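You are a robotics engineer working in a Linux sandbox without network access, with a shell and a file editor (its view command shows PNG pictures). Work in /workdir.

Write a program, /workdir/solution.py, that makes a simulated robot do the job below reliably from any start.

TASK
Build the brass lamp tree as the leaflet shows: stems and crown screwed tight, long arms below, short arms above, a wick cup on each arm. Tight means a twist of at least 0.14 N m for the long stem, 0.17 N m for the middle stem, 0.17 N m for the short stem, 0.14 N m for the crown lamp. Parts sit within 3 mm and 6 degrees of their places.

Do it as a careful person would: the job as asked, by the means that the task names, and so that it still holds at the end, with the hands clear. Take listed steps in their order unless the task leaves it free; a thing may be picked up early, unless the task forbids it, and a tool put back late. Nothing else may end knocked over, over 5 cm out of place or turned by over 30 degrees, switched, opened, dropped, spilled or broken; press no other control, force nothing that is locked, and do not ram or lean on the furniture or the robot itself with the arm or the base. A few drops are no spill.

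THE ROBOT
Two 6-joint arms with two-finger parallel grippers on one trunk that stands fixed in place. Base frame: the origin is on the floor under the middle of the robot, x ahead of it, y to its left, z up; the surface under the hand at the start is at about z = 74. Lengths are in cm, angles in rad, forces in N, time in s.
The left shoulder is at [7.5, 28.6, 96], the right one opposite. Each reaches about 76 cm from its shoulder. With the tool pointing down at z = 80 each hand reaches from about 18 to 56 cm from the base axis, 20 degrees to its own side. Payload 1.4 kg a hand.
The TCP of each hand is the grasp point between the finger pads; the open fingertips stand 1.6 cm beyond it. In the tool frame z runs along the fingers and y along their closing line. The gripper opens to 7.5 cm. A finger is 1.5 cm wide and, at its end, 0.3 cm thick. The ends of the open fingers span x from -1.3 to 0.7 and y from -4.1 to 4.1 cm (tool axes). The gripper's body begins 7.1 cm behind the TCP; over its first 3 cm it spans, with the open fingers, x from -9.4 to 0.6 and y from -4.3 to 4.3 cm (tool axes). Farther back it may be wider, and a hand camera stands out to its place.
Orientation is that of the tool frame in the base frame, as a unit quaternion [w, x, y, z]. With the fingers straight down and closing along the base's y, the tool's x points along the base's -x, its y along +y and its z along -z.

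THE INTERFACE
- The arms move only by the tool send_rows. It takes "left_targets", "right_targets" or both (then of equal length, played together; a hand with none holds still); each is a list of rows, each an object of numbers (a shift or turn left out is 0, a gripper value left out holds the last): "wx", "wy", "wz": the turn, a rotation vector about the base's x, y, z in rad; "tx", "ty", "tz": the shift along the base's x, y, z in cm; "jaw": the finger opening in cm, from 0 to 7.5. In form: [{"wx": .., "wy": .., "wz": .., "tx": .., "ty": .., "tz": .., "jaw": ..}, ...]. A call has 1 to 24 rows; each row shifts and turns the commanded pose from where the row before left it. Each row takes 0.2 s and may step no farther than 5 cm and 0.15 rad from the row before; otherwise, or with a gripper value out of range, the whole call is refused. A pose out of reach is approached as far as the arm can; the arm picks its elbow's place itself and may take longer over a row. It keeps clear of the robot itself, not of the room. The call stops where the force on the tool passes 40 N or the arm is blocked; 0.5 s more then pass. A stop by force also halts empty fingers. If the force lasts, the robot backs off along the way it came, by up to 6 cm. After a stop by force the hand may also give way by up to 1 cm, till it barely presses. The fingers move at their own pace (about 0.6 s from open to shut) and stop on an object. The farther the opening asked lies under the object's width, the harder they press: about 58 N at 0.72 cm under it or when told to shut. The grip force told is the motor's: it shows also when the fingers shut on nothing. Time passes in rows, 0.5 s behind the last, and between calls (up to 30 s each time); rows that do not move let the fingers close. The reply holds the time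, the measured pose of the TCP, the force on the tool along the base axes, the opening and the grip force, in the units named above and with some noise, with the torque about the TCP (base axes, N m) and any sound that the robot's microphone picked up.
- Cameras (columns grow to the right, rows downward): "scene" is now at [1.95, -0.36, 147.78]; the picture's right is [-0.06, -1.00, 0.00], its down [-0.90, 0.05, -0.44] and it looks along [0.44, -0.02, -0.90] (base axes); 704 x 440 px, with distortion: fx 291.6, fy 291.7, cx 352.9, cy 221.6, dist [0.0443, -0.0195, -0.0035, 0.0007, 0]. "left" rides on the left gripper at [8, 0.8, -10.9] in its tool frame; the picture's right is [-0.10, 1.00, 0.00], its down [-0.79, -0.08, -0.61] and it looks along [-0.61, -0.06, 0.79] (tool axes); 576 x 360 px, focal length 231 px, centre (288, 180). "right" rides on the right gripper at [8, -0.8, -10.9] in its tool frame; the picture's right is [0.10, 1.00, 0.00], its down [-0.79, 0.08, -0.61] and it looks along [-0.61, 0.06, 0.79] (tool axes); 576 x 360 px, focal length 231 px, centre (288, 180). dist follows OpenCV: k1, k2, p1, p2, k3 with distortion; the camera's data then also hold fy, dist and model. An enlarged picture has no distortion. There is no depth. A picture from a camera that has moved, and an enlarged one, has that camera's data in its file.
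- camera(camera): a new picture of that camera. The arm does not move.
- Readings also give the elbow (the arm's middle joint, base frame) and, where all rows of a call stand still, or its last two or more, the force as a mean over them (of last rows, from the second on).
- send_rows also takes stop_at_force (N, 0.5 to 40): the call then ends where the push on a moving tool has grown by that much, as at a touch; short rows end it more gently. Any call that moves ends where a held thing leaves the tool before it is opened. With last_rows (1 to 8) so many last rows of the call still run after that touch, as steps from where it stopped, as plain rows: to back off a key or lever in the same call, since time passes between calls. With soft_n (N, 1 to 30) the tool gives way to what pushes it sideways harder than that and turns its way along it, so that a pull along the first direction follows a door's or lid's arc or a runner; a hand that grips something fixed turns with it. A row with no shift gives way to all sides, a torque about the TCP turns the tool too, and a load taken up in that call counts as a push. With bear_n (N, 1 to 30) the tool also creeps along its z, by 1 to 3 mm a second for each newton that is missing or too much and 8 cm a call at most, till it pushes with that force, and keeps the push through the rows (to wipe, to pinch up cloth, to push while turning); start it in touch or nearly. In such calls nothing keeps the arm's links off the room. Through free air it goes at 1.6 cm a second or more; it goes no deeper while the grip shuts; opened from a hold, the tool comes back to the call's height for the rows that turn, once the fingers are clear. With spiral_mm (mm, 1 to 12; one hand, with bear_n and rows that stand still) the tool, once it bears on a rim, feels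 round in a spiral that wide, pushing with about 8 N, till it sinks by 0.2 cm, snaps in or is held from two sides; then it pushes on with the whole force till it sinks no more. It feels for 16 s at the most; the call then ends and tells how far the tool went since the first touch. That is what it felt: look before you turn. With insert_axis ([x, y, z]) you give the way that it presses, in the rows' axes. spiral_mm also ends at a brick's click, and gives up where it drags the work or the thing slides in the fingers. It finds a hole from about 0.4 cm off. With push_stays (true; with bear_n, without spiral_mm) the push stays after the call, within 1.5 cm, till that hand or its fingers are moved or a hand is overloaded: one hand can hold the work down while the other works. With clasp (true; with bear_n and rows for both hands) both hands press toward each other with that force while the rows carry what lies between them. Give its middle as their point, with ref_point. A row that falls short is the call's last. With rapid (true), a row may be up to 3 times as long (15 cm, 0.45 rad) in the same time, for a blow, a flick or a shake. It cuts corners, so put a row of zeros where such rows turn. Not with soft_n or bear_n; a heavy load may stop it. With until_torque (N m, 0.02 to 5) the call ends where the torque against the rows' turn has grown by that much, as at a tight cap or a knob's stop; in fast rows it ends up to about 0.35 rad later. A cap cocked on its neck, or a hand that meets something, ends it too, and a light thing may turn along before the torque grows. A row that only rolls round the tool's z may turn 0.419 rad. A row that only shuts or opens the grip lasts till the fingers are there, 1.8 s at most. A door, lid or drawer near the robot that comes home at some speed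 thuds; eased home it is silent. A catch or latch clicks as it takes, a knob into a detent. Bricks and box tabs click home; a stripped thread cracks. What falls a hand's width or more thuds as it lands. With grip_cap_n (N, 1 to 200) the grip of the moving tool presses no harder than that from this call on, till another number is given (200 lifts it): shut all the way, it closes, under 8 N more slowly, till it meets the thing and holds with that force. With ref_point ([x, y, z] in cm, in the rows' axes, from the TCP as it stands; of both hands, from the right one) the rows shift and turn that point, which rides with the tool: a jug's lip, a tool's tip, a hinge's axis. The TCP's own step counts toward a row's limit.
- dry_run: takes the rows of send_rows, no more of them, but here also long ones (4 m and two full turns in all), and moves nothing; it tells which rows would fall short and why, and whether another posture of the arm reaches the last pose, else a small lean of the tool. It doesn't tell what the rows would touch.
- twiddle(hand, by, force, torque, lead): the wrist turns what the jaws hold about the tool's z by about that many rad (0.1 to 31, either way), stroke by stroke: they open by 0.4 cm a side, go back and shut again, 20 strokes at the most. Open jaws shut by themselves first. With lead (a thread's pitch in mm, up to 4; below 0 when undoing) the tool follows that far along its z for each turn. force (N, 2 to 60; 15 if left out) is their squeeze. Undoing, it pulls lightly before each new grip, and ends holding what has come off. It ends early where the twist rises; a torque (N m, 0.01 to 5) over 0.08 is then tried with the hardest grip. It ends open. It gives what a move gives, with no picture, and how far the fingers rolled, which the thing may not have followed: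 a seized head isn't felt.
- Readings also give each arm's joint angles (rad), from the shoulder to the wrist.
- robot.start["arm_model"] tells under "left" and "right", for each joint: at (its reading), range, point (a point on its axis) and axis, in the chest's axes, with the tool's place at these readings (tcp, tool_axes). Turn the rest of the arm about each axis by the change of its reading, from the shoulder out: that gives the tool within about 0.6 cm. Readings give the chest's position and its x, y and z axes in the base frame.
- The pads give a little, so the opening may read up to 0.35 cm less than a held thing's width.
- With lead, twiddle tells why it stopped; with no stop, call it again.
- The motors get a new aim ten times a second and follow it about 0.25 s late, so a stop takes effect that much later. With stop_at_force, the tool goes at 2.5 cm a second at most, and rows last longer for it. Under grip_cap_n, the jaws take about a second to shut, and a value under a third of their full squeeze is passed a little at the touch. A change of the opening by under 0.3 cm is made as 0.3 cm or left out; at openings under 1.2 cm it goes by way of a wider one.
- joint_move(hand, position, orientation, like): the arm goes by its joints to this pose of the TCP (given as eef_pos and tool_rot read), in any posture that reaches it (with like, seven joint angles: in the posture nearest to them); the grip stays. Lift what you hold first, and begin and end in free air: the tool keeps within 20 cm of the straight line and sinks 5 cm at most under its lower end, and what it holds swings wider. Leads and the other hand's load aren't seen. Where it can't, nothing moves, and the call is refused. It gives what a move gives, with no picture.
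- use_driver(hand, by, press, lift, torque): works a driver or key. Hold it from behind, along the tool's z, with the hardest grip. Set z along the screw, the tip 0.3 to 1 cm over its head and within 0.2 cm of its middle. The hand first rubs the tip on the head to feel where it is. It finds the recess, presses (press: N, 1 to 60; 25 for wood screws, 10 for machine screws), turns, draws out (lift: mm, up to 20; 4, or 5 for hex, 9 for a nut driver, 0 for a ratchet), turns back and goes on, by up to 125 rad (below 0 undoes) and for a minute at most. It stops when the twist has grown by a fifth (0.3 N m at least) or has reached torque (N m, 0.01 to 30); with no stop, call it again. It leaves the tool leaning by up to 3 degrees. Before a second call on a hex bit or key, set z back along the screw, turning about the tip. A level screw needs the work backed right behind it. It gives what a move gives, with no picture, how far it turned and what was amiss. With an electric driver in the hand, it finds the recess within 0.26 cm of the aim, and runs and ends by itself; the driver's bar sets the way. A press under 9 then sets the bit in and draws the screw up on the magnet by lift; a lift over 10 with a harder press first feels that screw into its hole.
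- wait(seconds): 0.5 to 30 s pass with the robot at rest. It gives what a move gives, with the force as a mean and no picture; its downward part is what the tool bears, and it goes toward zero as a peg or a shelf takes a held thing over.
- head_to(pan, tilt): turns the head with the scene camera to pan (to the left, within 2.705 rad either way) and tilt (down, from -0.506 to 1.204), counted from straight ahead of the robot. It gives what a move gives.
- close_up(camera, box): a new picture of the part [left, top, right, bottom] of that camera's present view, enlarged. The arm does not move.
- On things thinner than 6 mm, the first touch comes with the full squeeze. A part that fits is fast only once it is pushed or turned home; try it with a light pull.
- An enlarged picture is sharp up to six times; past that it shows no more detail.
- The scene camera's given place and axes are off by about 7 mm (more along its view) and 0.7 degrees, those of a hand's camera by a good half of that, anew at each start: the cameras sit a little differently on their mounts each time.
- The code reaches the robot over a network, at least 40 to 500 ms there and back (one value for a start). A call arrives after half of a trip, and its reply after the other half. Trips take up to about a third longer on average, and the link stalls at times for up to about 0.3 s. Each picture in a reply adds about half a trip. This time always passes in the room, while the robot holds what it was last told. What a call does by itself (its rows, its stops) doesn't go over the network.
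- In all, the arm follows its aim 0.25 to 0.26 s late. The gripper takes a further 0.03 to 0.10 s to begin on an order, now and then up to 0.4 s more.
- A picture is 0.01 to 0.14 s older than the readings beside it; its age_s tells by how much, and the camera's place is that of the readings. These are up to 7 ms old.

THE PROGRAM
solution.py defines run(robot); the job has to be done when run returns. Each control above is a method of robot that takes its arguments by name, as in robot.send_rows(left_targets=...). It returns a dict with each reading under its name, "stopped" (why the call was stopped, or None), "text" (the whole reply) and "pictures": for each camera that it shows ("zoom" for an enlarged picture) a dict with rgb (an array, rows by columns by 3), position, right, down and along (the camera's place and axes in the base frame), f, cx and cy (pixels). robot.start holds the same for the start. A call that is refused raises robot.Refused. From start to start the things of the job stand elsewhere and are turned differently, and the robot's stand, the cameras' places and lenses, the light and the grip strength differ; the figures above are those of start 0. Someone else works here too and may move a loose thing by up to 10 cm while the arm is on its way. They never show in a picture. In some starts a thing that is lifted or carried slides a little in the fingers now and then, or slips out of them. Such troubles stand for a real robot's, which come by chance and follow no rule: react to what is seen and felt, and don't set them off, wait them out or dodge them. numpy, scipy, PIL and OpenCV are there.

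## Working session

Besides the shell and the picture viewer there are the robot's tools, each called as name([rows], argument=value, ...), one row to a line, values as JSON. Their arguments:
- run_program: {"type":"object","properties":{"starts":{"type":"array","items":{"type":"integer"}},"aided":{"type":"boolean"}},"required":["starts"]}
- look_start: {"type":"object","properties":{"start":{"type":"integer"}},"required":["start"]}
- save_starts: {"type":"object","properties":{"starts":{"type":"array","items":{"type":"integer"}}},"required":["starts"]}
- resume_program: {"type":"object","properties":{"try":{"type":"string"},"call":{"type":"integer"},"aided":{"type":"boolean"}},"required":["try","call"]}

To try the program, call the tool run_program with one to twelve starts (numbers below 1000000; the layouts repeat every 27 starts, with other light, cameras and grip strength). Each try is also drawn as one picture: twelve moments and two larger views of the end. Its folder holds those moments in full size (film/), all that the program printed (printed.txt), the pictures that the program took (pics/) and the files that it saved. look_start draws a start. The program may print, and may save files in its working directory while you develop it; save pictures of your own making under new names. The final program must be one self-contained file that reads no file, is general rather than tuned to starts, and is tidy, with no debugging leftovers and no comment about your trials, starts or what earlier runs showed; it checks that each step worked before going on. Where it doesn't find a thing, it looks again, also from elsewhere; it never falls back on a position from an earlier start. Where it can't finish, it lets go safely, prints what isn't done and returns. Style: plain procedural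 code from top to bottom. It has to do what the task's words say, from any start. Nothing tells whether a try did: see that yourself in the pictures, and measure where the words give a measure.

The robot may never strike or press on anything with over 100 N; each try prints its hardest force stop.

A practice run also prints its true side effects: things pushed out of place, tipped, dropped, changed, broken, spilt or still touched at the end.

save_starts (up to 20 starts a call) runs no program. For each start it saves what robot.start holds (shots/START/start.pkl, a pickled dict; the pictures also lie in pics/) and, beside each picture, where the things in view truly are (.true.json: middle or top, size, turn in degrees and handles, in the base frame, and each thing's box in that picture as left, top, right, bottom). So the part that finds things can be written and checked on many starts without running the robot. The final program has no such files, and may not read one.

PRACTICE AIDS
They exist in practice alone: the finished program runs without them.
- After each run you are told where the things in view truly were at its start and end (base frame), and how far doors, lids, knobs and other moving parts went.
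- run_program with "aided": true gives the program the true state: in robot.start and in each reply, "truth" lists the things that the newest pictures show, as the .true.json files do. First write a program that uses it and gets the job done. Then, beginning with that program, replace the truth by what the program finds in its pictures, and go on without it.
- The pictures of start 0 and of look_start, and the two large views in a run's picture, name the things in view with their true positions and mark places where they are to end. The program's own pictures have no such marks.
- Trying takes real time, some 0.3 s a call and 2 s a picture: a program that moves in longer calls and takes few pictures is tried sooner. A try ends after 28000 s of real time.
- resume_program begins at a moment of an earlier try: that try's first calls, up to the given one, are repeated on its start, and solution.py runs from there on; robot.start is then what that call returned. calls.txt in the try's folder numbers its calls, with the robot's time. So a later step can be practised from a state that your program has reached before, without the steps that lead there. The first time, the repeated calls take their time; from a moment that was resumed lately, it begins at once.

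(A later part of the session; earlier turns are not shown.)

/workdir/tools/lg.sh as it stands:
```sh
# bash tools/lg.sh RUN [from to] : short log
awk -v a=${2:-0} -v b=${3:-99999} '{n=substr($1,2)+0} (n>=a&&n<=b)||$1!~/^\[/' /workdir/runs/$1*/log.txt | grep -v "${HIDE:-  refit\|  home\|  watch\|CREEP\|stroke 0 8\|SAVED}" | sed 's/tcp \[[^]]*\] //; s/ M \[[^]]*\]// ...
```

```bash
cd /workdir && cat src/70_plan.py
```

```text
# ---------------------------------------------------------------- planning grasps and paths
# A grasp is the tool's pose in a thing's frame. Costs count a further pick and set-down as 1.

STAND_OFF, STROKE_STEP, CARE = 3.8, 0.05, 5
BODY = {"T": np.eye(4), "shape": make_shape([block((-10, 13), (-48, 48), (60, 88), 20), block((13, 18.2), (-48, 48), (60, 89.2), 20),
                                             block((-10, 7), (-10, 10), (60, 160), 20)])}
HOLDS = {"long stem": {6.17: 0.05, 3.2: 0, 8.2: 0.7}, "middle stem": {5.17: 0.05, 2.85: 0, 7.2: 0.7},
         "short stem": {3.37: 0, 4.3: 0.7}, "four-slot hub": {1.2: 0}, "three-slot hub": {1.2: 0},
         "crown": {2.8: 0, 0.24: 0.8}, "cup": {2.59: 0, 0.12: 0.8}, "foot": {3.75: 0}}
ARM_HOLDS = {"long arm": ((0.7, 0.95), (1.3, 1.15), (1.9, 1.2), (2.6, 1.0), (3.5, 0.45)),
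             "short arm": ((0.6, 1.0), (1.2, 1.28), (1.7, 1.1), (2.3, 0.6))}


def grasps_round(holds, shallowest):
    """Poses of the tool that have these holds somewhere on the pads, mostly near the tips."""
    deeper = np.maximum(RANDOM.uniform(-0.3, 0.8, len(holds)), 0)
    return holds @ shift(RANDOM.uniform(-0.3, 0.3, len(holds)) + 0.4 * deeper, 0, deeper - shallowest)


def sound_grasps(shape, grasps, reach, costs, slack=0.3, thinnest=0.45):
    """Centres grasps on what lies within reach between the pads; nothing wider by slack may lie at their edges.

    The two pads should touch right opposite each other, and well within their faces.
    """
    x, y, z = np.moveaxis(apply(inverse(grasps), surface(shape)).astype(np.float32), -1, 0)
    inside = np.minimum(np.minimum(0.62 - x, 1.55 - z), 0.76 * (x + 1.9 - 0.85 * z))
    heights = np.array([np.where((inside > 0.22) & (abs(y) < reach), side * y, -9) for side in (1, -1)])
    one, two = heights.max(2)
    touched = heights > heights.max(2, keepdims=True) - 0.03
    patches = np.stack([(touched * c).sum(2) / touched.sum(2) for c in (x, z)], -1)
    skew = norm(patches[0] - patches[1]) / np.maximum(one + two, 0.4)
    costs = costs + 3 * np.maximum(skew - 0.05, 0) + 1.5 * np.maximum(0.42 - (touched * inside).max(2).min(0), 0)
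    beyond = np.maximum(y - one[:, None], -y - two[:, None])
    grazed = np.any((inside > -0.15) & (beyond > slack) & (beyond < 1.4), 1)
    sound = ~grazed & (one + two > thinnest) & (one + two < 5.9) & (z.min(1) > -6.3) & (skew < 0.6)
    return (grasps @ shift(0, (one - two) / 2, 0))[sound], (one + two)[sound], costs[sound]


def pin_grasps(kind, count):
    """Slanting grasps of an arm's pin with just a corner of the pads, so that they will do while it lies flat."""
    flips, leans = RANDOM.choice((-1, 1), (2, count)), RANDOM.uniform(0.6, 1.2, count)
    corner = shift(flips[0] * RANDOM.uniform(0.38, 0.5, count), 0, RANDOM.uniform(1.5, 2, count))
    return (shift(ARM_REACH[kind], 0, 0) @ turn(2, flips[1] * np.pi / 2) @ corner @ turn(1, np.pi - flips[0] * leans)
            @ shift(0.55 * flips[0], 0, -1.52))


def edge_grasps(kind, count):
    """Grasps that come at an arm's face and close on its edges."""
    spots, sides = np.split(RANDOM.choice(SHAPES[kind]["solids"][0]["edges"], count)[:, :6], 2, 1)
    along = RANDOM.normal(0, 0.15, count) + np.pi * np.arange(count) - np.arctan2(sides[:, 2], sides[:, 0])
    return grasps_round(pose(at=spots * [1, 0, 1]) @ turn(1, along) @ turn(0, RANDOM.choice((-1, 1), count) * np.pi / 2)
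                        @ turn(1, RANDOM.normal(0, 0.35, count)), 1.5)


def grasps_of(kind):
    """Many grasps of a kind, their widths and costs. An arm is held by its faces, or else by its pin, disc or edges."""
    shape, count = SHAPES[kind], 400
    if "grasps" not in shape:
        all_round, flips = turn(1, np.linspace(0, 2 * np.pi, count)), turn(2, np.pi * np.arange(count))
        families = [(grasps_round(shift(x, 0, z) @ flips @ all_round, 1.2), 0.3, 0.15 * max(x - 2, 0))
                    for x, z in ARM_HOLDS.get(kind, ())]
        for _ in range(3 * (kind in ARM_HOLDS)):
            disc = shift(ARM_REACH[kind], 0, 0.74) @ turn(2, RANDOM.uniform(0, 7, count)) @ turn(1, RANDOM.uniform(1.9, 4.4, count))
            families += [(pin_grasps(kind, count), 0.4, 0.65)] + [(grasps_round(disc, out), 0.85, 0.55, 0.13, 1.4) for out in (1.1, 1.2)]
            families += [(edge_grasps(kind, count), reach, 0.6, 0.13) for reach in (1.1, 1.2, 1.7, 9)]
        for z, cost in list(HOLDS.get(kind, {}).items()) * 3:
            radius, askew = norm(skin(shape)[abs(skin(shape)[:, 2] - z) < 0.3, :2]).max(), RANDOM.uniform(-0.7, 0.7, count)
            from_below = np.maximum(all_round[:, 2, 2], 0) * (z < 0.5)
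            families.append((grasps_round(shift(0, 0, z) @ all_round, 1.2), radius + 0.1, cost + from_below))
            if kind != "foot" and z > 0.5:
                families.append((grasps_round(shift(0, 0, z) @ turn(0, askew) @ all_round, 1.2), radius + 0.5,
                                 cost + 0.1 + abs(askew), 0.3 if "stem" in kind else 0.05, 1.6 * radius))
        shape["grasps"] = [np.concatenate(column) for column in zip(*(sound_grasps(shape, *f) for f in families))]
    return shape["grasps"]


def grasps_for(thing, count=2500):
    """Some grasps of a thing as it lies, their widths and costs. The fingers had best close along a level line."""
    chosen = RANDOM.integers(len(grasps_of(thing["kind"])[0]), size=count)
    grasps, widths, costs = (column[chosen] for column in grasps_of(thing["kind"]))
    if thing["kind"] in ARM_HOLDS:
        return grasps, widths, costs
    spins = turn(2, np.arange(0, 2 * np.pi, 0.01))
    spins = RANDOM.choice(spins[abs((placed(thing) @ spins)[:, 2, 1]) < RANDOM.uniform(0.2, 0.6, len(spins))], count)
    return spins @ grasps, widths, costs


def obstacles(world, but=None):
    return without(world["boards"] + world["loose"] + world["tree"] + world["fixtures"] + [BODY], but)


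def gaps(balls, frames, limit, floor=TABLE):
    """For each set of balls, its least gap to the table and the frames, up to a limit."""
    centres, radii = balls[..., :3].reshape(-1, 3), 1.1 * balls[..., 3].ravel()
    bottoms = centres[:, 2] - radii
    gap = np.minimum(bottoms - floor, limit)
    for frame in frames:
        T, box = placed(frame), frame["shape"]["box"]
        centre, half = apply(T, box.mean(0)), abs(T[:3, :3]) @ (box[1] - box[0]) / 2 + limit
        i = np.flatnonzero(bottoms < centre[2] + half[2])
        for axis in (1, 0):
            i = i[abs(centres[i, axis] - centre[axis]) < half[axis] + radii[i]]
        if len(i):
            gap[i] = np.minimum(gap[i], shape_distance(frame["shape"], apply(inverse(T), centres[i])) - radii[i])
    return gap.reshape(balls.shape[:-1]).min(-1)


def skin_balls(shape):
    return np.insert(skin(shape)[::len(skin(shape)) // 50 + 1], 3, 0.1, 1)


def body_balls(hand, q, jaw):
    return np.concatenate([carry_balls(forward(hand["base"], q), gripper_balls(jaw)), arm_balls(hand["base"], q)], -2)


def backed_off(T, by):
    """The pose of open fingers that have left a tool pose: upward, as far as they can without going sideways."""
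    slant = T[..., 2:3, 1]
    return moved(T, by * unit(UP - slant * T[..., :3, 1] - 0.3 * abs(slant) * T[..., :3, 2]))


def reach_costs(hand, T):
    """How awkward it is for the arm to come down to each tool pose; infinite if it can't."""
    q = joints_for(hand["base"], T)
    above_table = np.all(T[:, 2, :3] @ OUTMOST[:, :3].T + T[:, 2, 3:] > TABLE + 1.1 * OUTMOST[:, 3], 1)
    room = joint_room(hand, q) * above_table
    i = np.flatnonzero(room > 0.04)
    for above in (moved(T[i], STAND_OFF * UP), backed_off(T[i], STAND_OFF)):
        room[i] = np.minimum(room[i], joint_room(hand, joints_for(hand["base"], above)))
    cost = 2 * np.maximum(0.2 - room, 0) + np.interp(q[:, 2], (0.3, 1, 1.3), (4, 0.05, 0)) + 0.2 * (1 + T[:, 2, 2])
    return np.where(room > 0.04, cost + 0.6 * np.maximum(abs(T[:, 2, 1]) - 0.15, 0), np.inf)


def tightness(gap):
    return np.where(gap > 0, 0.1 / (abs(gap) + 0.11) - 0.09, np.inf)


def work_costs(hand, T, widths, frames, costs, enough=60):
    """Adds to costs what it takes to grip or let go at each tool pose, the likeliest first, until enough will do."""
    costs = costs + reach_costs(hand, T)
    order = np.argsort(costs + RANDOM.uniform(0, 0.15, len(T)))[:min(np.isfinite(costs).sum(), 3000)]
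    result = np.full(len(T), np.inf)
    for first in range(0, len(order), 150):
        i = order[first:first + 150]
        gap = np.full(len(i), 1.0)
        for back, up in STAND_OFF * np.array([(0, 0), (0.5, 0), (1, 0), (0, 1)]):
            q = joints_for(hand["base"], moved(backed_off(T[i], back), up * UP))
            gap = np.minimum(gap, gaps(body_balls(hand, q, opening_for(widths[i])), frames, 1.0, TABLE - 0.25))
            i, gap = i[gap > 0], gap[gap > 0]
            if not len(i):
                break
        result[i] = costs[i] + tightness(gap)
        if np.isfinite(result).sum() >= enough:
            break
    return result


def opening_for(width):
    return np.minimum(width + 1.3, WIDE_OPEN)


def roomy_opening(world, hand, T, width):
    """The opening for a width at a tool pose, made wider where the fingers have room."""
    jaws, q = opening_for(width + np.array([1.6, 0.8, 0])), joints_for(hand["base"], np.array([T, backed_off(T, 2)]))
    gap = np.array([[gaps(body_balls(hand, q, jaw), obstacles(world), 0.7, floor).min() for floor in (0, TABLE)] for jaw in jaws])
    return jaws[np.argmax(np.all(gap > gap[-1] - 0.05, 1))]


def ways_to_take(world, hand, thing, care, also=()):
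    """The grasps by which a hand can take a thing where it lies, their widths and costs."""
    found = []
    for count in (3000, 15000) + (40000,) * 5:
        grasps, widths, costs = grasps_for(thing, count)
        T = placed(thing) @ grasps
        costs = (1 + care) * costs + RANDOM.uniform(0, thing["troubles"], count) + 0.3 * np.maximum(-T[:, 2, 0], 0)
        costs = work_costs(hand, T, widths, obstacles(world, thing) + list(also), costs, 300)
        found.append([column[np.isfinite(costs)] for column in (grasps, widths, costs)])
        out_of_reach = norm((middle(thing) - hand["base"][:3, 3])[:2]) > 78
        if sum(len(f[0]) for f in found) > 15 or out_of_reach or count > 3000 and (also or thing["kind"] in ARM_HOLDS):
            break
    return [np.concatenate(column) for column in zip(*found)]


def plan_carry(world, hand, thing, goals, goal_costs=0.0, care=0):
    """The cheapest way for a hand to take a thing to one of the goals; with care, a firm grasp counts for more."""
    frames, (grasps, widths, taking) = obstacles(world, thing), ways_to_take(world, hand, thing, care)
    if not len(grasps) or not len(goals):
        return {"cost": np.inf}
    g, k = np.divmod(RANDOM.permutation(len(grasps) * len(goals))[:20000], len(goals))
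    costs = work_costs(hand, goals[k] @ grasps[g], widths[g], frames, taking[g] + np.broadcast_to(goal_costs, len(goals))[k])
    best = np.argmin(costs)
    return {"cost": costs[best], "hand": hand, "thing": thing, "grasp": grasps[g[best]], "width": widths[g[best]],
            "goal": goals[k[best]], "choice": k[best]}


def cheapest(plans):
    return min(plans, key=lambda plan: plan["cost"], default={"cost": np.inf})


def plan_path(world, hand, goal, caution):
    """A short path of the joints to a goal that keeps clear of everything, the wider the more caution, or None."""
    frames, start = obstacles(world) + [world["hands"][OTHER[hand["side"]]]], hand["q"]
    load = carry_balls(hand["held"]["T"], skin_balls(hand["held"]["shape"])) if hand["held"] else np.zeros((0, 4))

    def gaps_at(q):
        return gaps(np.concatenate([body_balls(hand, q, hand["jaw"]), carry_balls(forward(hand["base"], q), load)], 1), frames, 3)

    def gaps_needed(q):
        from_ends = norm(forward(hand["base"], q)[:, None, :3, 3] - T[:, :3, 3])
        return np.minimum((end_gaps + 0.2 * caution * from_ends).min(1), 0.6 + 2 * caution)

    ends = np.array([start, goal])
    T, end_gaps = forward(hand["base"], ends), gaps_at(ends)
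    end_gaps = np.minimum(end_gaps, (0.4 + 0.4 * caution) * end_gaps) - 0.1
    count = int(25 / caution)
    offsets = np.vstack([[4 * UP, 10 * UP], RANDOM.normal((0, 0, 4), (6, 6, 4), (count, 3))])
    beside = [joints_for(hand["base"], moved(T, offset)) for offset in offsets]
    raised = [ends - [0, up, -inward, 0, 0, 0] for up, inward in ((0.12, 0), (0.3, 0), (0.5, 0.2), (0.7, 0.1), (0.2, -0.4))]
    mixed = np.clip(RANDOM.uniform(0, 1, (3 * count, 1)) + RANDOM.normal(0, 0.25, (3 * count, 6)), 0, 1)
    mixed = start + mixed * (goal - start) + RANDOM.normal(0, 0.12, mixed.shape)
    mixed -= RANDOM.uniform(0, 1, mixed.shape) ** 2 * [0, 0.8, 0.3, 0, 0, 0]
    nodes = np.vstack([*beside, *raised, mixed])
    over_table = forward(hand["base"], nodes)[:, 0, 3] > world["table"][:, 0].min() + 3
    nodes = nodes[(joint_room(hand, nodes) > 0.02) & (over_table | (hand["held"] is None) | (caution < 1))]
    nodes = np.vstack([ends, nodes[gaps_at(nodes) > gaps_needed(nodes) + 0.2]])
    lengths = cdist(nodes * [2, 2, 1.5, 1, 1, 0.7], nodes * [2, 2, 1.5, 1, 1, 0.7]) + 0.25
    checked = set()
    for _ in range(8 * count):
        before, route = dijkstra(lengths, indices=0, return_predecessors=True)[1], [1]
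        if before[1] < 0:
            return None
        while route[0]:
            route.insert(0, before[route[0]])
        for a, b in [edge for edge in zip(route, route[1:]) if edge not in checked]:
            q = np.linspace(nodes[a], nodes[b], int(abs(nodes[b] - nodes[a]).max() / 0.04) + 3)
            if np.any(gaps_at(q) < gaps_needed(q)):
                lengths[a, b] = lengths[b, a] = 0
                lengths[:, [a, b]] *= 1.1
                break
            checked.add((a, b))
        else:
            return list(nodes[route[1:]])
    return None


def rests_of(kind):
    return [turn(1, pitch) @ turn(0, roll) for roll, pitch in np.radians(RESTS[kind])]


def free_spots(world, frames, room):
    """Points of the table, at random, that lie well within its edge and so far from the frames."""
    spots = np.c_[RANDOM.uniform((20, -54), (60, 52), (3000, 2)), np.full(3000, TABLE + 1)]
    edge = np.array([cv2.pointPolygonTest(world["table"], spot[:2].tolist(), True) for spot in spots])
    gap = np.min([shape_distance(f["shape"], apply(inverse(placed(f)), spots)) for f in frames], 0)
    return spots[(gap > room) & (edge > 6.8)]


def spare_places(world, thing, attitude):
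    """Poses on the table, well away from the tree's site, in which a thing could be set down in that attitude."""
    shape, frames = thing["shape"], obstacles(world, thing)
    spots = free_spots(world, frames, 3.5)
    x, y, _ = spots[norm(spots[:, :2] - world["site"]) > 16][:400].T
    check(len(x), "no room on the table for the " + thing["kind"])
    offset = np.r_[apply(attitude, shape["middle"])[:2], apply(attitude, skin(shape))[:, 2].min()]
    places = shift(x, y, TABLE) @ turn(2, RANDOM.uniform(0, 2 * np.pi, len(x))) @ moved(attitude, -offset)
    gap = gaps(carry_balls(places, skin_balls(shape)), frames, 2.2, floor=0)
    return places[gap > gap.max() - 0.1]


def plan_move(world, thing, grasps, widths, costs, also=()):
    """The best set-down of a thing that the builder is to take next by one of these grasps, at these costs.

    A cup that lies upside down is tilted until it will tip onto its side.
    """
    builder, goals, later = world["builder"], [], []
    for rest in rests_of(thing["kind"]) + [turn(1, 1.75)] * int(thing["T"][2, 2] < -0.9):
        places = spare_places(world, thing, rest)
        k, g = RANDOM.integers(len(places), size=20000), RANDOM.integers(len(grasps), size=20000)
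        taking = work_costs(builder, places[k] @ grasps[g], widths[g], obstacles(world, thing) + list(also), costs[g], 600)
        goals.append(places)
        later.append(RANDOM.uniform(6, 7, len(places)) - 2 * places[:, 2, 2])
        np.minimum.at(later[-1], k, taking)
    goals = np.vstack(goals)
    later = 1 + np.concatenate(later) + 0.02 * abs(norm((goals - builder["base"])[:, :2, 3]) - 38)
    later += 30 * oddness(dict(thing, T=goals))
    return cheapest(plan_carry(world, hand, thing, goals, later) for hand in world["hands"].values())


def nearest_hand(world, point):
    return min(world["hands"].values(), key=lambda hand: norm(hand["base"][:3, 3] - point))


def shoved(thing, balls, ways):
    """How far each set of balls, going its way, would shove a thing over the table."""
    slides, probes = np.zeros_like(ways), 0.2 * turn(2, np.arange(20) * np.pi / 10)[:, :, 0]
    for gone in np.linspace(0, 1, 50):
        now = balls + np.insert(gone * ways - slides, 3, 0, 1)[:, None]
        touching = gaps(now, [thing], 0.1, floor=0) < 0
        if touching.any():
            slides[touching] += probes[np.argmax(gaps(now[touching, None] - probes[:, None], [thing], 0.3, floor=0), 1), :3]
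    return slides


def plan_sweep(world, hand, thing):
    """A tool pose with the fingertips beside a thing, and the shift that sweeps it to a nearer or freer place."""
    count, frames, points, out = 150000, obstacles(world, thing), points_of(thing), middle(thing) - hand["base"][:3, 3]
    ways = 8 * turn(2, RANDOM.uniform(0, 2 * np.pi, count))[:, :3, 0]
    tips = RANDOM.normal(RANDOM.choice(points, count), (0.8, 0.8, 0)) - 0.2 * ways
    tips[:, 2] = points[:, 2].min() + RANDOM.uniform(0.1, 0.6, count) * np.ptp(points[:, 2])
    T = (pose(at=tips) @ turn(2, RANDOM.normal(np.arctan2(out[1], out[0]), 0.6, count))
         @ turn(1, RANDOM.uniform(1.8, 3.3, count)) @ turn(2, RANDOM.uniform(-2, 2, count)) @ shift(0, 0, -1.5))
    costs = work_costs(hand, T, np.zeros(count), frames + [thing], 0.01 * reach_costs(hand, moved(T, ways)), 1000)
    T, ways, costs = (column[np.isfinite(costs)] for column in (T, ways, costs))
    check(len(T), "no finger reaches the " + thing["kind"])
    fingers = gripper_balls(opening_for(0))
    slides = shoved(thing, carry_balls(moved(T, 0.15 * UP), fingers[fingers[:, 2] > -3]), ways)
    for gone in (0.3, 0.6, 1):
        room = gaps(carry_balls(pose(at=gone * slides) @ thing["T"], skin_balls(thing["shape"])), frames, 3, floor=0)
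        costs = work_costs(hand, moved(T, gone * ways), np.zeros(len(T)), frames, np.where(room > -0.25, costs - 0.2 * room, np.inf), 3000)
    costs += np.maximum(norm((out + slides)[:, :2]), 55) + 0.3 * norm(ways - slides)
    check(costs.min() < np.inf, "the " + thing["kind"] + " can't be swept free")
    say('  sweep', len(T), np.isfinite(costs).sum(), 'gain %.1f' % (norm(out[:2]) - norm((out + slides)[np.argmin(costs), :2])), slides[np.argmin(costs)].round(1))  # DEV
    return T[np.argmin(costs)], ways[np.argmin(costs)]


def plan_stroke(hand, part):
    """The longest run of tool poses by which a hand, from above, can turn a part clockwise."""
    grip = apply(placed(part), (0, 0, next(iter(HOLDS[part["kind"]]))))
    x, y, _ = grip - hand["base"][:3, 3]
    angles, best = np.arctan2(y, x) + np.arange(2.3, -2.3, -STROKE_STEP), []
    for lean in (0, 0.1, 0.2, 0.3):
        T = shift(*grip) @ turn(2, angles) @ turn(1, np.pi - lean) @ shift(0, 0, -0.4)
        able = joint_room(hand, joints_for(hand["base"], moved(T, 0.5 * UP))) > 0.07
        run = max(np.split(np.arange(len(T)), np.flatnonzero(~able)), key=len)[1:]
        best = T[run] if len(run) > len(best) + 4 else best
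    check(len(best) > 20, "the hand can't turn the " + part["kind"])
    return best
```

```bash
cd /workdir && HIDE='CREEP\|SAVED\|restate' W=150 bash tools/lg.sh 032_start68 881 891; HIDE='CREEP\|SAVED\|restate' W=150 bash tools/lg.sh 032_start68 944 958;  HIDE='CREEP\|SAVED\|restate' W=150 bash tools/lg.sh 032_start68 1002 1006; cat tools/vv.py; grep -n close_up runs/032_start68/calls.txt | awk '$1+0>=880 && $1+0<=1010' | tr '\n' ' ' | cut -c1-600; ls runs/032_start68 | head -30 | tr '\n' ' '
```

```text
[881 1451s] refit cam left 0.80 [ 1.7 0.5 -0.9] [ 3. -5. -1.]
[881 1451s] thing short arm 3 0.72 first 0.73 n 1 [-0.4 -0.5 -0.5] [24. 5. 3.]
[881 1451s] watch 3 0.79 [0.81 0.72 0.73] [165. 205. 229.]
[881 1451s] SEAT short arm [-0.3 -0.2 0. ] [-2. 42. 1.]
[881 1451s] PICK the short arm right [ 65.6 -20.8 75.1] up 0.97 w 0.55 lean 52 cost 2.89
[885 1462s] thing short arm 1 0.85 first 0.88 n 1 [0.4 3.3 0.5] [ 19. -3. -24.]
[887 1465s] home 2 [-1.8 5.5 -8.2] -> [1. 0.9 2.1] [ 4. -5. 7.]
[888 1465s] thing short arm 1 0.76 first 0.78 n 1 [ 0.6 -1.1 1.7] [ 1. 3. 20.]
[889 1467s] home 1 [ 1. 3.4 -7.9] -> [-2.1 1.7 -1.7] [-1. 13. 3.]
[890 1469s] home 0 [ 0.1 1.2 -0. ] -> [ 0.1 1.2 -0. ] [2. 2. 2.]
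[891 1470s] jaw 0.0
[891 1470s] TROUBLE the fingers missed the short arm
[944 1544s] refit cam right 0.91 [-0.6 -0.2 1.5] [-1. 1. 0.]
[944 1544s] closer short arm [ 66.2 -19.6 74.5] 0.81 [0.73 0.64] [239. 214.] low 73.92
[944 1544s] sweep 188 49 gain 0.6 [ 0.3 -7.9 0. ]
[944 1544s] SWEEP short arm [ 66.2 -19.6 74.5] [ 0.3 -8. 0. ] lean 39
[947 1553s] thing short arm 1 0.72 first 0.75 n 1 [ 2. 3.4 -0.6] [ 8. -3. 15.]
[948 1555s] home 1 [-0.3 6.1 -8.8] -> [-0.2 0.1 1.5] [ 1. -2. 1.]
[949 1555s] thing short arm 1 0.76 first 0.77 n 1 [-1.3 -0.3 -0.2] [ 5. -1. 6.]
[951 1558s] home 2 [ -1.9 2.8 -10.2] -> [-0.2 0.8 1. ] [-1. 8. 1.]
[954 1562s] home 2 [-1.8 1.1 -1.7] -> [ 0.6 0.9 -0.6] [ 3. -3. 2.]
[958 1576s] TROUBLE the short arm does not come to hand
[1002 1631s] refit cam right 0.85 [ 0.3 -2.4 -0.2] [-2. 1. -5.]
[1002 1631s] closer short arm [ 66.3 -26.7 74.5] 0.79 [0.73 0.61] [214. 214.] low 73.89
[1002 1631s] sweep 210 55 gain 0.6 [-0.6 -7.3 0. ]
[1002 1631s] SWEEP short arm [ 66.3 -26.7 74.5] [-0.8 -8. 0. ] lean 51
[1006 1643s] thing short arm 1 0.00 first 0.00 n 2 [0. 0. 0.] [0. 0. 0.]
[1006 1643s] TROUBLE the short arm is not where it was
# python tools/vv.py cols width RUN:n,n,a-b ...   (first snap of each call; n+ for the last)
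import os,sys,glob,cv2
sys.path.insert(0,'/workdir/tools');from plot import grid
ims=[];W=int(sys.argv[2])
for a in sys.argv[3:]:
    r,ns=a.split(':');d=sorted(glob.glob('/workdir/runs/'+r.replace('_','_start')))[-1]
    for s in ns.split(','):
        k=-1 if s[-1]=='+' else 0;t=[int(x) for x in s.strip('+').split('-')]
        for n in range(t[0],t[-1]+1):
            f=sorted(glob.glob(d+'/v%04d_*'%n),key=os.path.getmtime)
            if f: ims.append(cv2.resize(cv2.imread(f[k]),(W,W*5//8),interpolation=cv2.INTER_AREA))
grid(ims,min(int(sys.argv[1]),len(ims)),'/workdir/pics/m.png')
880:880 1451.7 s close_up 881:881 1452.3 s close_up 885:885 1462.4 s close_up 888:888 1465.7 s close_up 902:902 1494.3 s close_up 903:903 1494.7 s close_up 904:904 1495.0 s close_up 905:905 1495.4 s close_up 906:906 1495.8 s close_up 907:907 1496.1 s close_up 908:908 1496.5 s close_up 909:909 1496.8 s close_up 910:910 1497.2 s close_up 911:911 1497.6 s close_up 912:912 1497.9 s close_up 913:913 1498.3 s close_up 919:919 1512.7 s close_up 920:920 1513.1 s close_up 921:921 1513.5 s close_up 927:927 1529.1 s close_up 928:928 1529.4 s close_up 929:929 1529.8 s close_up 930:930 1530.4 s close_up 93
calls.txt film film.png hang.txt k1005.pkl k103.pkl k1053.pkl k1056.pkl k106.pkl k1106.pkl k1110.pkl k113.pkl k1167.pkl k117.pkl k1216.pkl k123.pkl k126.pkl k1265.pkl k1270.pkl k128.pkl k1328.pkl k135.pkl k1378.pkl k139.pkl k1427.pkl k145.pkl k152.pkl k154.pkl k160.pkl k166.pkl 
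```

```bash
cd /workdir && grep 'TROUBLE\|PICK\|SWEEP\|SURVEY\|closer\|SET DOWN\|SITE' runs/032_start72/log.txt | sed 's/np.float64//g; s/array//g; s/  */ /g' | cut -c1-170
```

```text
[56 83s] SITE right [ 39.2 -38.5] D 34.4 crowd 3.2 cost 10.4
[56 83s] PICK the long arm right [ 47.7 -37. 75.4] up 0.99 w 0.50 lean 2 cost 1.11
[68 105s] SET DOWN [ 44.2 -11.4 75.8] up 0.99
[76 118s] PICK the short arm right [ 43.5 -29.3 75.2] up 0.97 w 0.50 lean 12 cost 1.06
[87 132s] SET DOWN [ 43.9 -21.2 75.7] up 0.97
[95 146s] PICK the foot right [60.3 10.3 76.4] up 1.00 w 2.58 lean 58 cost 0.49
[106 168s] TROUBLE the right arm was stopped: stopped in row 18 (right hand): the arm was blocked; the commanded pose is now the measured one
[109 175s] SET DOWN [59.4 9.6 74. ] up 1.00
[110 178s] TROUBLE the right arm was stopped: stopped in row 7 (right hand): the arm was blocked; the commanded pose is now the measured one
[113 185s] SET DOWN [58.4 5.5 74. ] up 1.00
[139 212s] SURVEY ['foot'] [('foot', ([57., 4., 76.]), (0.87))] []
[143 226s] closer foot [63.4 6.6 76.5] 0.85 [0.74 0.02] [116. 271.] low 74.06
[143 226s] closer foot [56.7 4.1 76.4] 0.87 [0.03 0.78] [218. 272.] low 73.98
[147 235s] TROUBLE no foot is to be seen
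[170 255s] SURVEY ['foot'] [('foot', ([63., 7., 76.]), (0.86))] []
[174 269s] PICK the foot right [63.5 6.5 76.4] up 1.00 w 2.58 lean 57 cost 0.54
[187 293s] TROUBLE the right arm was stopped: stopped in row 19 (right hand): the arm was blocked; the commanded pose is now the measured one
[190 301s] SET DOWN [57. 6.8 74. ] up 1.00
[218 331s] SURVEY ['foot'] [('foot', ([57., 6., 76.]), (0.88))] []
[222 345s] closer foot [56.8 6.4 76.4] 0.91 [0.86 0.8 ] [222. 270.] low 73.97
[222 345s] closer foot [56.8 6.4 76.4] 0.88 [0.85 0.82] [224. 266.] low 73.97
[222 345s] PICK the foot right [56.8 6.4 76.4] up 1.00 w 2.58 lean 39 cost 0.35
[238 378s] SET DOWN [ 39.2 -38.5 74. ] up 1.00
[247 397s] PICK the long stem left [52.7 39.4 75.3] up -0.13 w 2.78 lean 54 cost 1.85
[257 413s] SET DOWN [46.8 9.4 74. ] up 1.00
[266 430s] PICK the long stem right [47. 9.2 78.7] up 1.00 w 2.78 lean 28 cost 0.22
[353 606s] PICK the four-slot hub left [62.1 49.5 74.9] up 1.00 w 5.40 lean 47 cost 1.70
[364 625s] SET DOWN [ 50.1 -10.7 74. ] up 1.00
[373 642s] PICK the four-slot hub right [ 50.2 -10.8 75.1] up 1.00 w 5.40 lean 2 cost 0.00
[413 700s] PICK the middle stem left [51.8 32.8 75.1] up -0.04 w 2.36 lean 7 cost 2.45
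[427 726s] SET DOWN [38.3 25.6 75.3] up -0.03
[436 742s] PICK the middle stem right [40.5 22. 75.3] up -0.04 w 2.36 lean 48 cost 0.57
[531 932s] PICK the three-slot hub right [38.9 13.6 74.9] up 1.00 w 5.00 lean 35 cost 0.13
[571 999s] PICK the short stem left [63.7 43.5 74.7] up 0.03 w 2.16 lean 39 cost 2.49
[587 1028s] SET DOWN [37.6 -9.5 75. ] up 0.03
[595 1042s] PICK the short stem right [ 39.9 -10.2 75.3] up 0.06 w 2.16 lean 13 cost 0.73
[705 1247s] PICK the long arm right [43.1 -7.7 75.5] up 0.99 w 0.50 lean 7 cost 0.04
[748 1313s] PICK the long arm right [60.7 -6.9 75.9] up 1.00 w 0.50 lean 49 cost 1.14
[751 1321s] TROUBLE the long arm is not where it was
[800 1370s] SURVEY ['long arm'] [('long arm', ([61., -9., 75.]), (0.84))] []
[804 1384s] closer long arm [61.4 -9. 75.1] 0.86 [0.79 0.74] [357. 324.] low 74.24
[804 1384s] closer long arm [61.4 -9. 75.2] 0.84 [0.79 0.74] [359. 331.] low 74.26
[804 1384s] PICK the long arm right [61.4 -9. 75.2] up 0.21 w 2.86 lean 25 cost 6.41
[817 1403s] TROUBLE the fingers missed the long arm
[865 1448s] SURVEY ['long arm'] [('long arm', ([ 61., -17., 75.]), (0.83))] []
[869 1463s] closer long arm [ 60.7 -17.2 74.7] 0.81 [0.7 0.72] [233. 306.] low 73.99
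[869 1463s] closer long arm [ 60.7 -17.2 74.7] 0.83 [0.7 0.72] [231. 307.] low 74.01
[869 1463s] PICK the long arm right [ 57.5 -20.7 75.4] up 0.99 w 0.50 lean 6 cost 1.06
[979 1598s] PICK the long arm right [ 60.9 -39.4 75.5] up 0.99 w 1.50 lean 14 cost 2.30
[992 1622s] SET DOWN [45. -8.5 75.8] up 0.99
[1005 1647s] PICK the long arm right [41.8 -5.9 75.4] up 0.99 w 0.50 lean 36 cost 0.26
[1040 1696s] PICK the long arm right [ 60.7 -17.2 74.7] up -0.10 w 0.59 lean 56 cost 4.65
[1058 1731s] SET DOWN [43.1 16.2 75.8] up 0.99
[1067 1749s] PICK the long arm right [42.1 12.8 75.5] up 0.99 w 0.50 lean 51 cost 1.17
[1118 1819s] PICK the short arm right [ 41.8 -21.5 75.3] up 0.96 w 0.50 lean 39 cost 0.26
[1161 1875s] PICK the short arm right [ 72.3 -33.2 75.2] up 0.96 w 0.50 lean 59 cost 2.04
[1166 1891s] TROUBLE the short arm is not where it was
[1215 1937s] SURVEY ['short arm'] [('short arm', ([ 72., -33., 75.]), (0.79))] []
[1223 1961s] PICK the short arm right [ 72.3 -33.2 75.2] up 0.96 w 0.50 lean 59 cost 2.14
[1226 1969s] TROUBLE the short arm is not where it was
[1274 2013s] SURVEY ['short arm'] [('short arm', ([ 72., -33., 75.]), (0.78))] []
[1282 2037s] PICK the short arm right [ 72.3 -33.2 75.2] up 0.96 w 0.50 lean 59 cost 2.22
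[1288 2048s] TROUBLE the short arm is not before the fingers
[1338 2097s] SURVEY ['short arm'] [('short arm', ([ 72., -33., 75.]), (0.8))] []
[1346 2122s] PICK the short arm right [ 72.3 -33.2 75.2] up 0.96 w 0.50 lean 59 cost 2.70
[1353 2136s] TROUBLE the short arm is not before the fingers
[1403 2186s] SURVEY ['short arm'] [('short arm', ([ 72., -33., 75.]), (0.78))] []
[1411 2209s] PICK the short arm right [ 72.3 -33.2 75.2] up 0.96 w 0.50 lean 59 cost 3.23
[1418 2222s] TROUBLE the short arm is not before the fingers
[1466 2270s] SURVEY ['short arm'] [('short arm', ([ 72., -33., 75.]), (0.8))] []
[1474 2295s] PICK the short arm right [ 72.3 -33.2 75.2] up 0.96 w 0.50 lean 59 cost 2.01
[1477 2304s] TROUBLE the short arm is not where it was
```

```bash
cd /workdir && grep 'TROUBLE\|PICK\|SWEEP\|SURVEY\|closer\|SET DOWN\|SITE' runs/032_start77/log.txt | sed 's/np.float64//g; s/array//g; s/  */ /g' | cut -c1-170
```

```text
[66 87s] SURVEY ['long arm'] [('long arm', ([ 66., -32., 76.]), (0.63)), ('long arm', ([ 48., -43., 75.]), (0.67))] [[ 83. 47. 75.]
[69 99s] closer long arm [ 48.1 -43.1 75.4] 0.85 [0.84 0.79] [291. 298.] low 73.95
[69 99s] closer long arm [ 48.1 -43.1 75.4] 0.67 [0.84 0.79] [291. 298.] low 73.96
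[72 103s] closer long arm [ 38.3 -47.2 75.4] 0.88 [0.85 0.79] [200. 175.] low 73.98
[87 126s] SITE right [ 34.6 -18.1] D 30.4 crowd 2.6 cost 10.6
[87 126s] PICK the cup right [ 34.1 -16.4 75.5] up 1.00 w 3.90 lean 14 cost 1.05
[100 149s] SET DOWN [31.7 1.4 74. ] up 1.00
[108 164s] PICK the cup right [ 42.9 -19.9 75.5] up 1.00 w 3.90 lean 2 cost 1.04
[118 180s] SET DOWN [ 40.6 -43.1 74. ] up 1.00
[127 198s] PICK the cup right [ 75. -40.1 75.5] up 1.00 w 3.90 lean 49 cost 4.85
[153 249s] TROUBLE the fingers missed the cup
[171 262s] SURVEY ['cup'] [('cup', ([ 76., -41., 75.]), (0.84))] [[ 83. 47. 75.]
[191 305s] PICK the cup right [ 76.1 -40.6 75.5] up 1.00 w 3.64 lean 61 cost 5.45
[207 332s] SET DOWN [ 33.9 -50.8 74. ] up 1.00
[217 353s] PICK the foot right [53. -8.5 76.4] up 1.00 w 2.58 lean 18 cost 0.03
[233 379s] SET DOWN [ 34.6 -18.1 74. ] up 1.00
[242 394s] PICK the long stem left [40.3 34.2 75.3] up -0.11 w 2.78 lean 19 cost 1.61
[255 414s] SET DOWN [29.1 14.5 75.7] up -0.10
[266 434s] PICK the long stem right [32.8 11.4 75.6] up -0.02 w 2.78 lean 20 cost 0.16
[355 614s] PICK the four-slot hub right [52.8 6.9 74.9] up 1.00 w 5.40 lean 34 cost 0.31
[393 666s] PICK the middle stem right [ 63.9 -12.2 75.1] up -0.04 w 2.36 lean 34 cost 0.84
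[527 931s] PICK the three-slot hub left [68.1 10.1 74.9] up 1.00 w 5.00 lean 54 cost 1.66
[541 957s] SET DOWN [43.2 -1.5 74. ] up 1.00
[549 972s] PICK the three-slot hub right [43.2 -1.9 75.1] up 1.00 w 5.00 lean 0 cost 0.01
[585 1026s] PICK the short stem left [65.5 24.4 74.9] up 0.03 w 2.16 lean 46 cost 1.74
[597 1045s] SET DOWN [27.8 7.4 74. ] up 1.00
[605 1060s] PICK the short stem right [27.9 7. 76.4] up 1.00 w 2.16 lean 13 cost 0.01
[690 1246s] PICK the long arm right [ 31.2 -37.2 75.4] up 0.99 w 0.50 lean 10 cost 0.03
[740 1317s] PICK the long arm right [ 48.1 -43.1 75.4] up 0.99 w 0.50 lean 1 cost 0.20
[863 1469s] TROUBLE the long arm does not go in
[866 1474s] SET DOWN [40.7 -6.7 75.8] up 0.99
[914 1533s] SURVEY ['long arm'] [('long arm', ([44., -6., 75.]), (0.71))] [[ 83. 47. 75.]
[918 1546s] closer long arm [44.2 -6. 75.4] 0.87 [0.81 0.84] [230. 341.] low 73.99
[918 1546s] closer long arm [44.2 -6. 75.4] 0.71 [0.81 0.84] [230. 341.] low 73.98
[918 1546s] PICK the long arm right [ 66.2 -32.4 76.5] up 0.96 w 0.50 lean 38 cost 0.40
[922 1556s] TROUBLE the long arm is not where it was
[963 1600s] SURVEY ['long arm'] [('long arm', ([ 66., -32., 76.]), (0.64))] [[ 83. 47. 75.]
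[966 1610s] closer long arm [ 38.3 -47.2 75.4] 0.89 [0.83 0.81] [199. 177.] low 73.98
[990 1659s] PICK the long arm right [44.2 -6. 75.4] up 0.99 w 0.50 lean 5 cost 0.12
[999 1676s] TROUBLE the right arm was stopped: stopped in row 8 (right hand): the held thing left the tool; the commanded pose is now the measured one
[1044 1728s] SURVEY ['long arm'] [('long arm', ([43., -8., 75.]), (0.84))] [[ 83. 47. 75.]
[1048 1742s] closer long arm [43.4 -8. 74.5] 0.89 [0.82 0.74] [289. 345.] low 73.99
[1048 1742s] closer long arm [43.4 -8. 74.5] 0.84 [0.82 0.75] [285. 346.] low 73.98
[1048 1742s] PICK the long arm right [37.9 0.1 75.4] up 0.99 w 0.50 lean 51 cost 0.40
[1095 1810s] PICK the long arm right [ 66.2 -32.4 76.5] up 0.96 w 0.50 lean 36 cost 1.49
[1099 1821s] TROUBLE the long arm is not where it was
[1142 1868s] SURVEY ['long arm'] [('long arm', ([ 65., -32., 77.]), (0.57))] [[ 83. 47. 75.]
[1145 1878s] closer long arm [ 38.3 -47.2 75.4] 0.92 [0.83 0.84] [173. 147.] low 73.91
[1168 1921s] PICK the long arm right [ 65.4 -32. 76.8] up 0.96 w 1.50 lean 64 cost 2.82
[1171 1928s] TROUBLE the long arm is not where it was
[1216 1981s] SURVEY ['long arm'] [('long arm', ([ 66., -32., 76.]), (0.57))] [[ 83. 47. 75.]
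[1219 1991s] closer long arm [ 38.3 -47.2 75.4] 0.91 [0.83 0.8 ] [194. 176.] low 73.93
[1242 2032s] PICK the long arm right [ 66. -32.5 76.5] up 0.98 w 0.50 lean 47 cost 2.34
[1245 2038s] TROUBLE the long arm is not where it was
[1290 2092s] SURVEY ['long arm'] [('long arm', ([ 66., -32., 76.]), (0.59))] [[ 83. 47. 75.]
[1293 2102s] closer long arm [ 38.3 -47.2 75.4] 0.89 [0.83 0.8 ] [218. 176.] low 73.97
[1318 2152s] PICK the long arm right [ 66.2 -32.4 76.5] up 0.91 w 0.50 lean 36 cost 0.88
[1321 2157s] TROUBLE the long arm is not where it was
[1366 2209s] SURVEY ['long arm'] [('long arm', ([ 66., -32., 76.]), (0.57))] [[ 83. 47. 75.]
[1369 2219s] closer long arm [ 38.3 -47.2 75.4] 0.90 [0.85 0.8 ] [208. 172.] low 73.97
[1391 2266s] PICK the long arm right [ 66.1 -32.4 76.5] up 0.98 w 0.50 lean 40 cost 2.44
[1394 2273s] TROUBLE the long arm is not where it was
[1439 2324s] SURVEY ['long arm'] [('long arm', ([ 66., -32., 76.]), (0.6))] [[ 83. 47. 75.]
[1442 2334s] closer long arm [ 38.3 -47.2 75.4] 0.90 [0.83 0.8 ] [210. 172.] low 73.96
[1448 2342s] closer long arm [ 68.3 -34. 75.3] 0.62 [0.73 0.48] [185. 309.] low 73.59
[1448 2342s] PICK the long arm right [ 68.3 -34. 75.3] up 0.97 w 1.50 lean 35 cost 2.78
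[1452 2352s] TROUBLE the long arm is not where it was
[1496 2400s] SURVEY ['long arm'] [('long arm', ([ 65., -32., 77.]), (0.57))] [[ 83. 47. 75.]
[1499 2410s] closer long arm [ 38.3 -47.2 75.4] 0.89 [0.82 0.81] [204. 177.] low 73.98
[1524 2463s] PICK the long arm right [ 65.4 -32. 76.8] up 0.96 w 1.50 lean 28 cost 2.79
[1527 2469s] TROUBLE the long arm is not where it was
[1569 2515s] SURVEY ['long arm'] [('long arm', ([ 65., -32., 77.]), (0.59))] [[ 83. 47. 75.]
[1572 2525s] closer long arm [ 38.3 -47.2 75.4] 0.91 [0.77 0.82] [186. 165.] low 73.92
[1583 2549s] closer long arm [ 66.1 -32.4 76.4] 0.65 [0.4 0.52] [211. 226.] low 73.94
[1597 2579s] PICK the long arm right [ 65.4 -32. 76.8] up 0.96 w 0.50 lean 32 cost 3.69
[1600 2586s] TROUBLE the long arm is not where it was
```

```bash
cd /workdir && python tools/vv.py 3 500 032_68:885,888,1006,1057,1168 032_72:1166,1226,1288,1353; HIDE='CREEP\|SAVED\|restate' W=150 bash tools/lg.sh 032_start72 1162 1166;  HIDE='CREEP\|SAVED\|restate' W=150 bash tools/lg.sh 032_start72 1283 1288; HIDE='CREEP\|SAVED\|restate' W=150 bash tools/lg.sh 032_start72 1347 1353
```

```text
[1163 1885s] NOPATH 1
[1166 1891s] thing short arm 1 0.36 first 0.37 n 2 [0. 0. 0.] [0. 0. 0.]
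[1166 1891s] TROUBLE the short arm is not where it was
[1285 2045s] thing short arm 1 0.60 first 0.61 n 2 [-1.8 -1.1 0.8] [-10. -7. -3.]
[1287 2048s] home 2 [ -2.1 -9.3 -10.3] -> [ 1.4 -0.8 0.4] [ 3. 2. -2.]
[1288 2048s] thing short arm 1 0.23 first 0.24 n 2 [0. 0. 0.] [0. 0. 0.]
[1288 2048s] TROUBLE the short arm is not before the fingers
[1349 2131s] thing short arm 1 0.70 first 0.72 n 1 [-1.6 -1.4 0.4] [-22. -13. -16.]
[1352 2136s] home 3 [ -3.3 -11.2 -12.3] -> [0.4 1.8 2.2] [ 3. -1. 0.]
[1353 2136s] thing short arm 1 0.15 first 0.17 n 2 [0. 0. 0.] [0. 0. 0.]
[1353 2136s] TROUBLE the short arm is not before the fingers
```

View /workdir/pics/m.png

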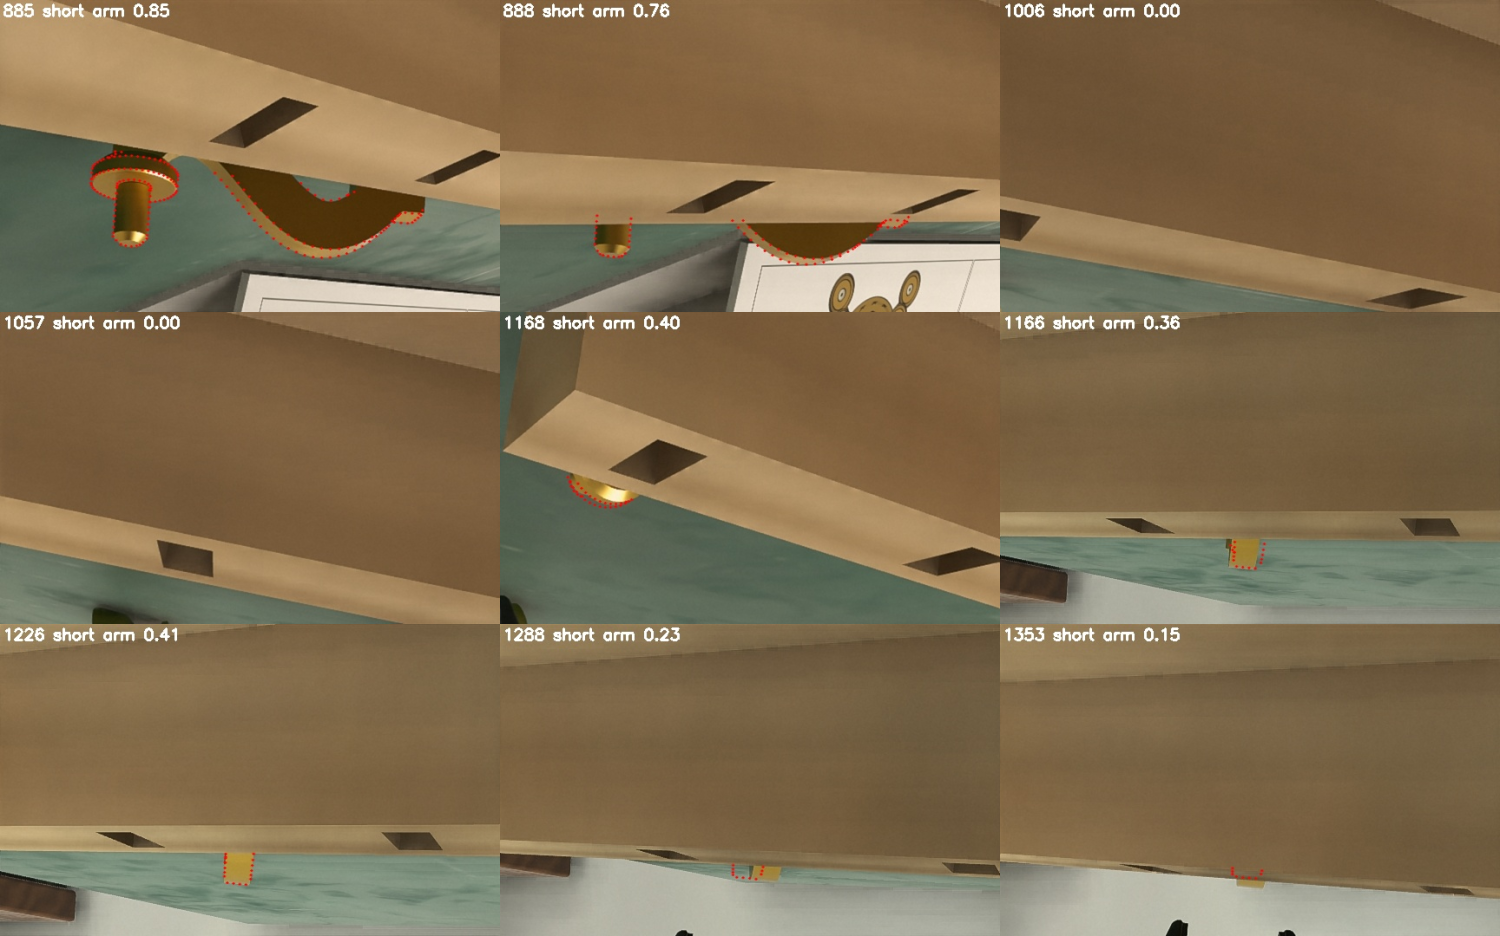

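```bash
cd /workdir && ls runs/032_start68/v*survey* runs/032_start72/v*survey* runs/032_start77/v*survey* | tr '\n' ' ' | cut -c1-1500; python - <<'E'
import cv2,glob,numpy as np
ims=[cv2.imread(sorted(glob.glob(p))[k]) for p,k in (('runs/032_start68/v*survey*',0),('runs/032_start68/v*survey*',1),('runs/032_start72/v*survey*',0),('runs/032_start77/v*survey*',0))]
print([i.shape for i in ims])
ims=[cv2.resize(i,(900,560),interpolation=cv2.INTER_AREA) for i in ims]
cv2.imwrite('pics/m.png',np.vstack([np.hstack(ims[:2]),np.hstack(ims[2:])]))
E
```

```text
ls: cannot access 'runs/032_start68/v*survey*': No such file or directory
ls: cannot access 'runs/032_start72/v*survey*': No such file or directory
ls: cannot access 'runs/032_start77/v*survey*': No such file or directory
Traceback (most recent call last):
  File "<stdin>", line 2, in <module>
IndexError: list index out of range
```

View /workdir/pics/m.png

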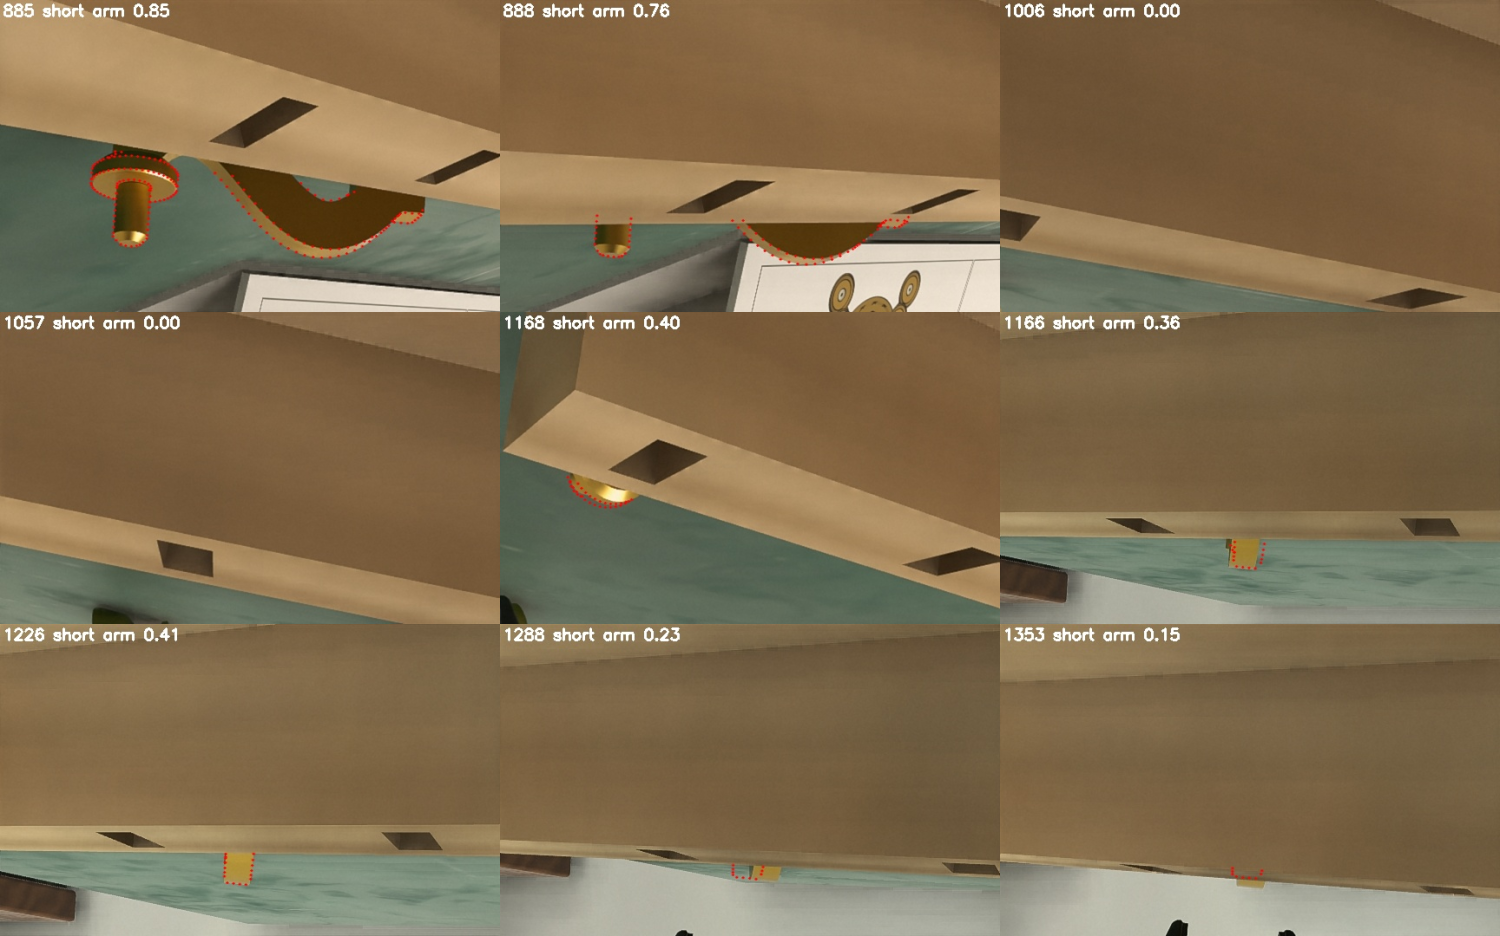

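```bash
cd /workdir && python tools/vv.py 2 900 032_68:938+ 032_72:1215+ 032_77:963+,966+
```

```text
(no output)
```

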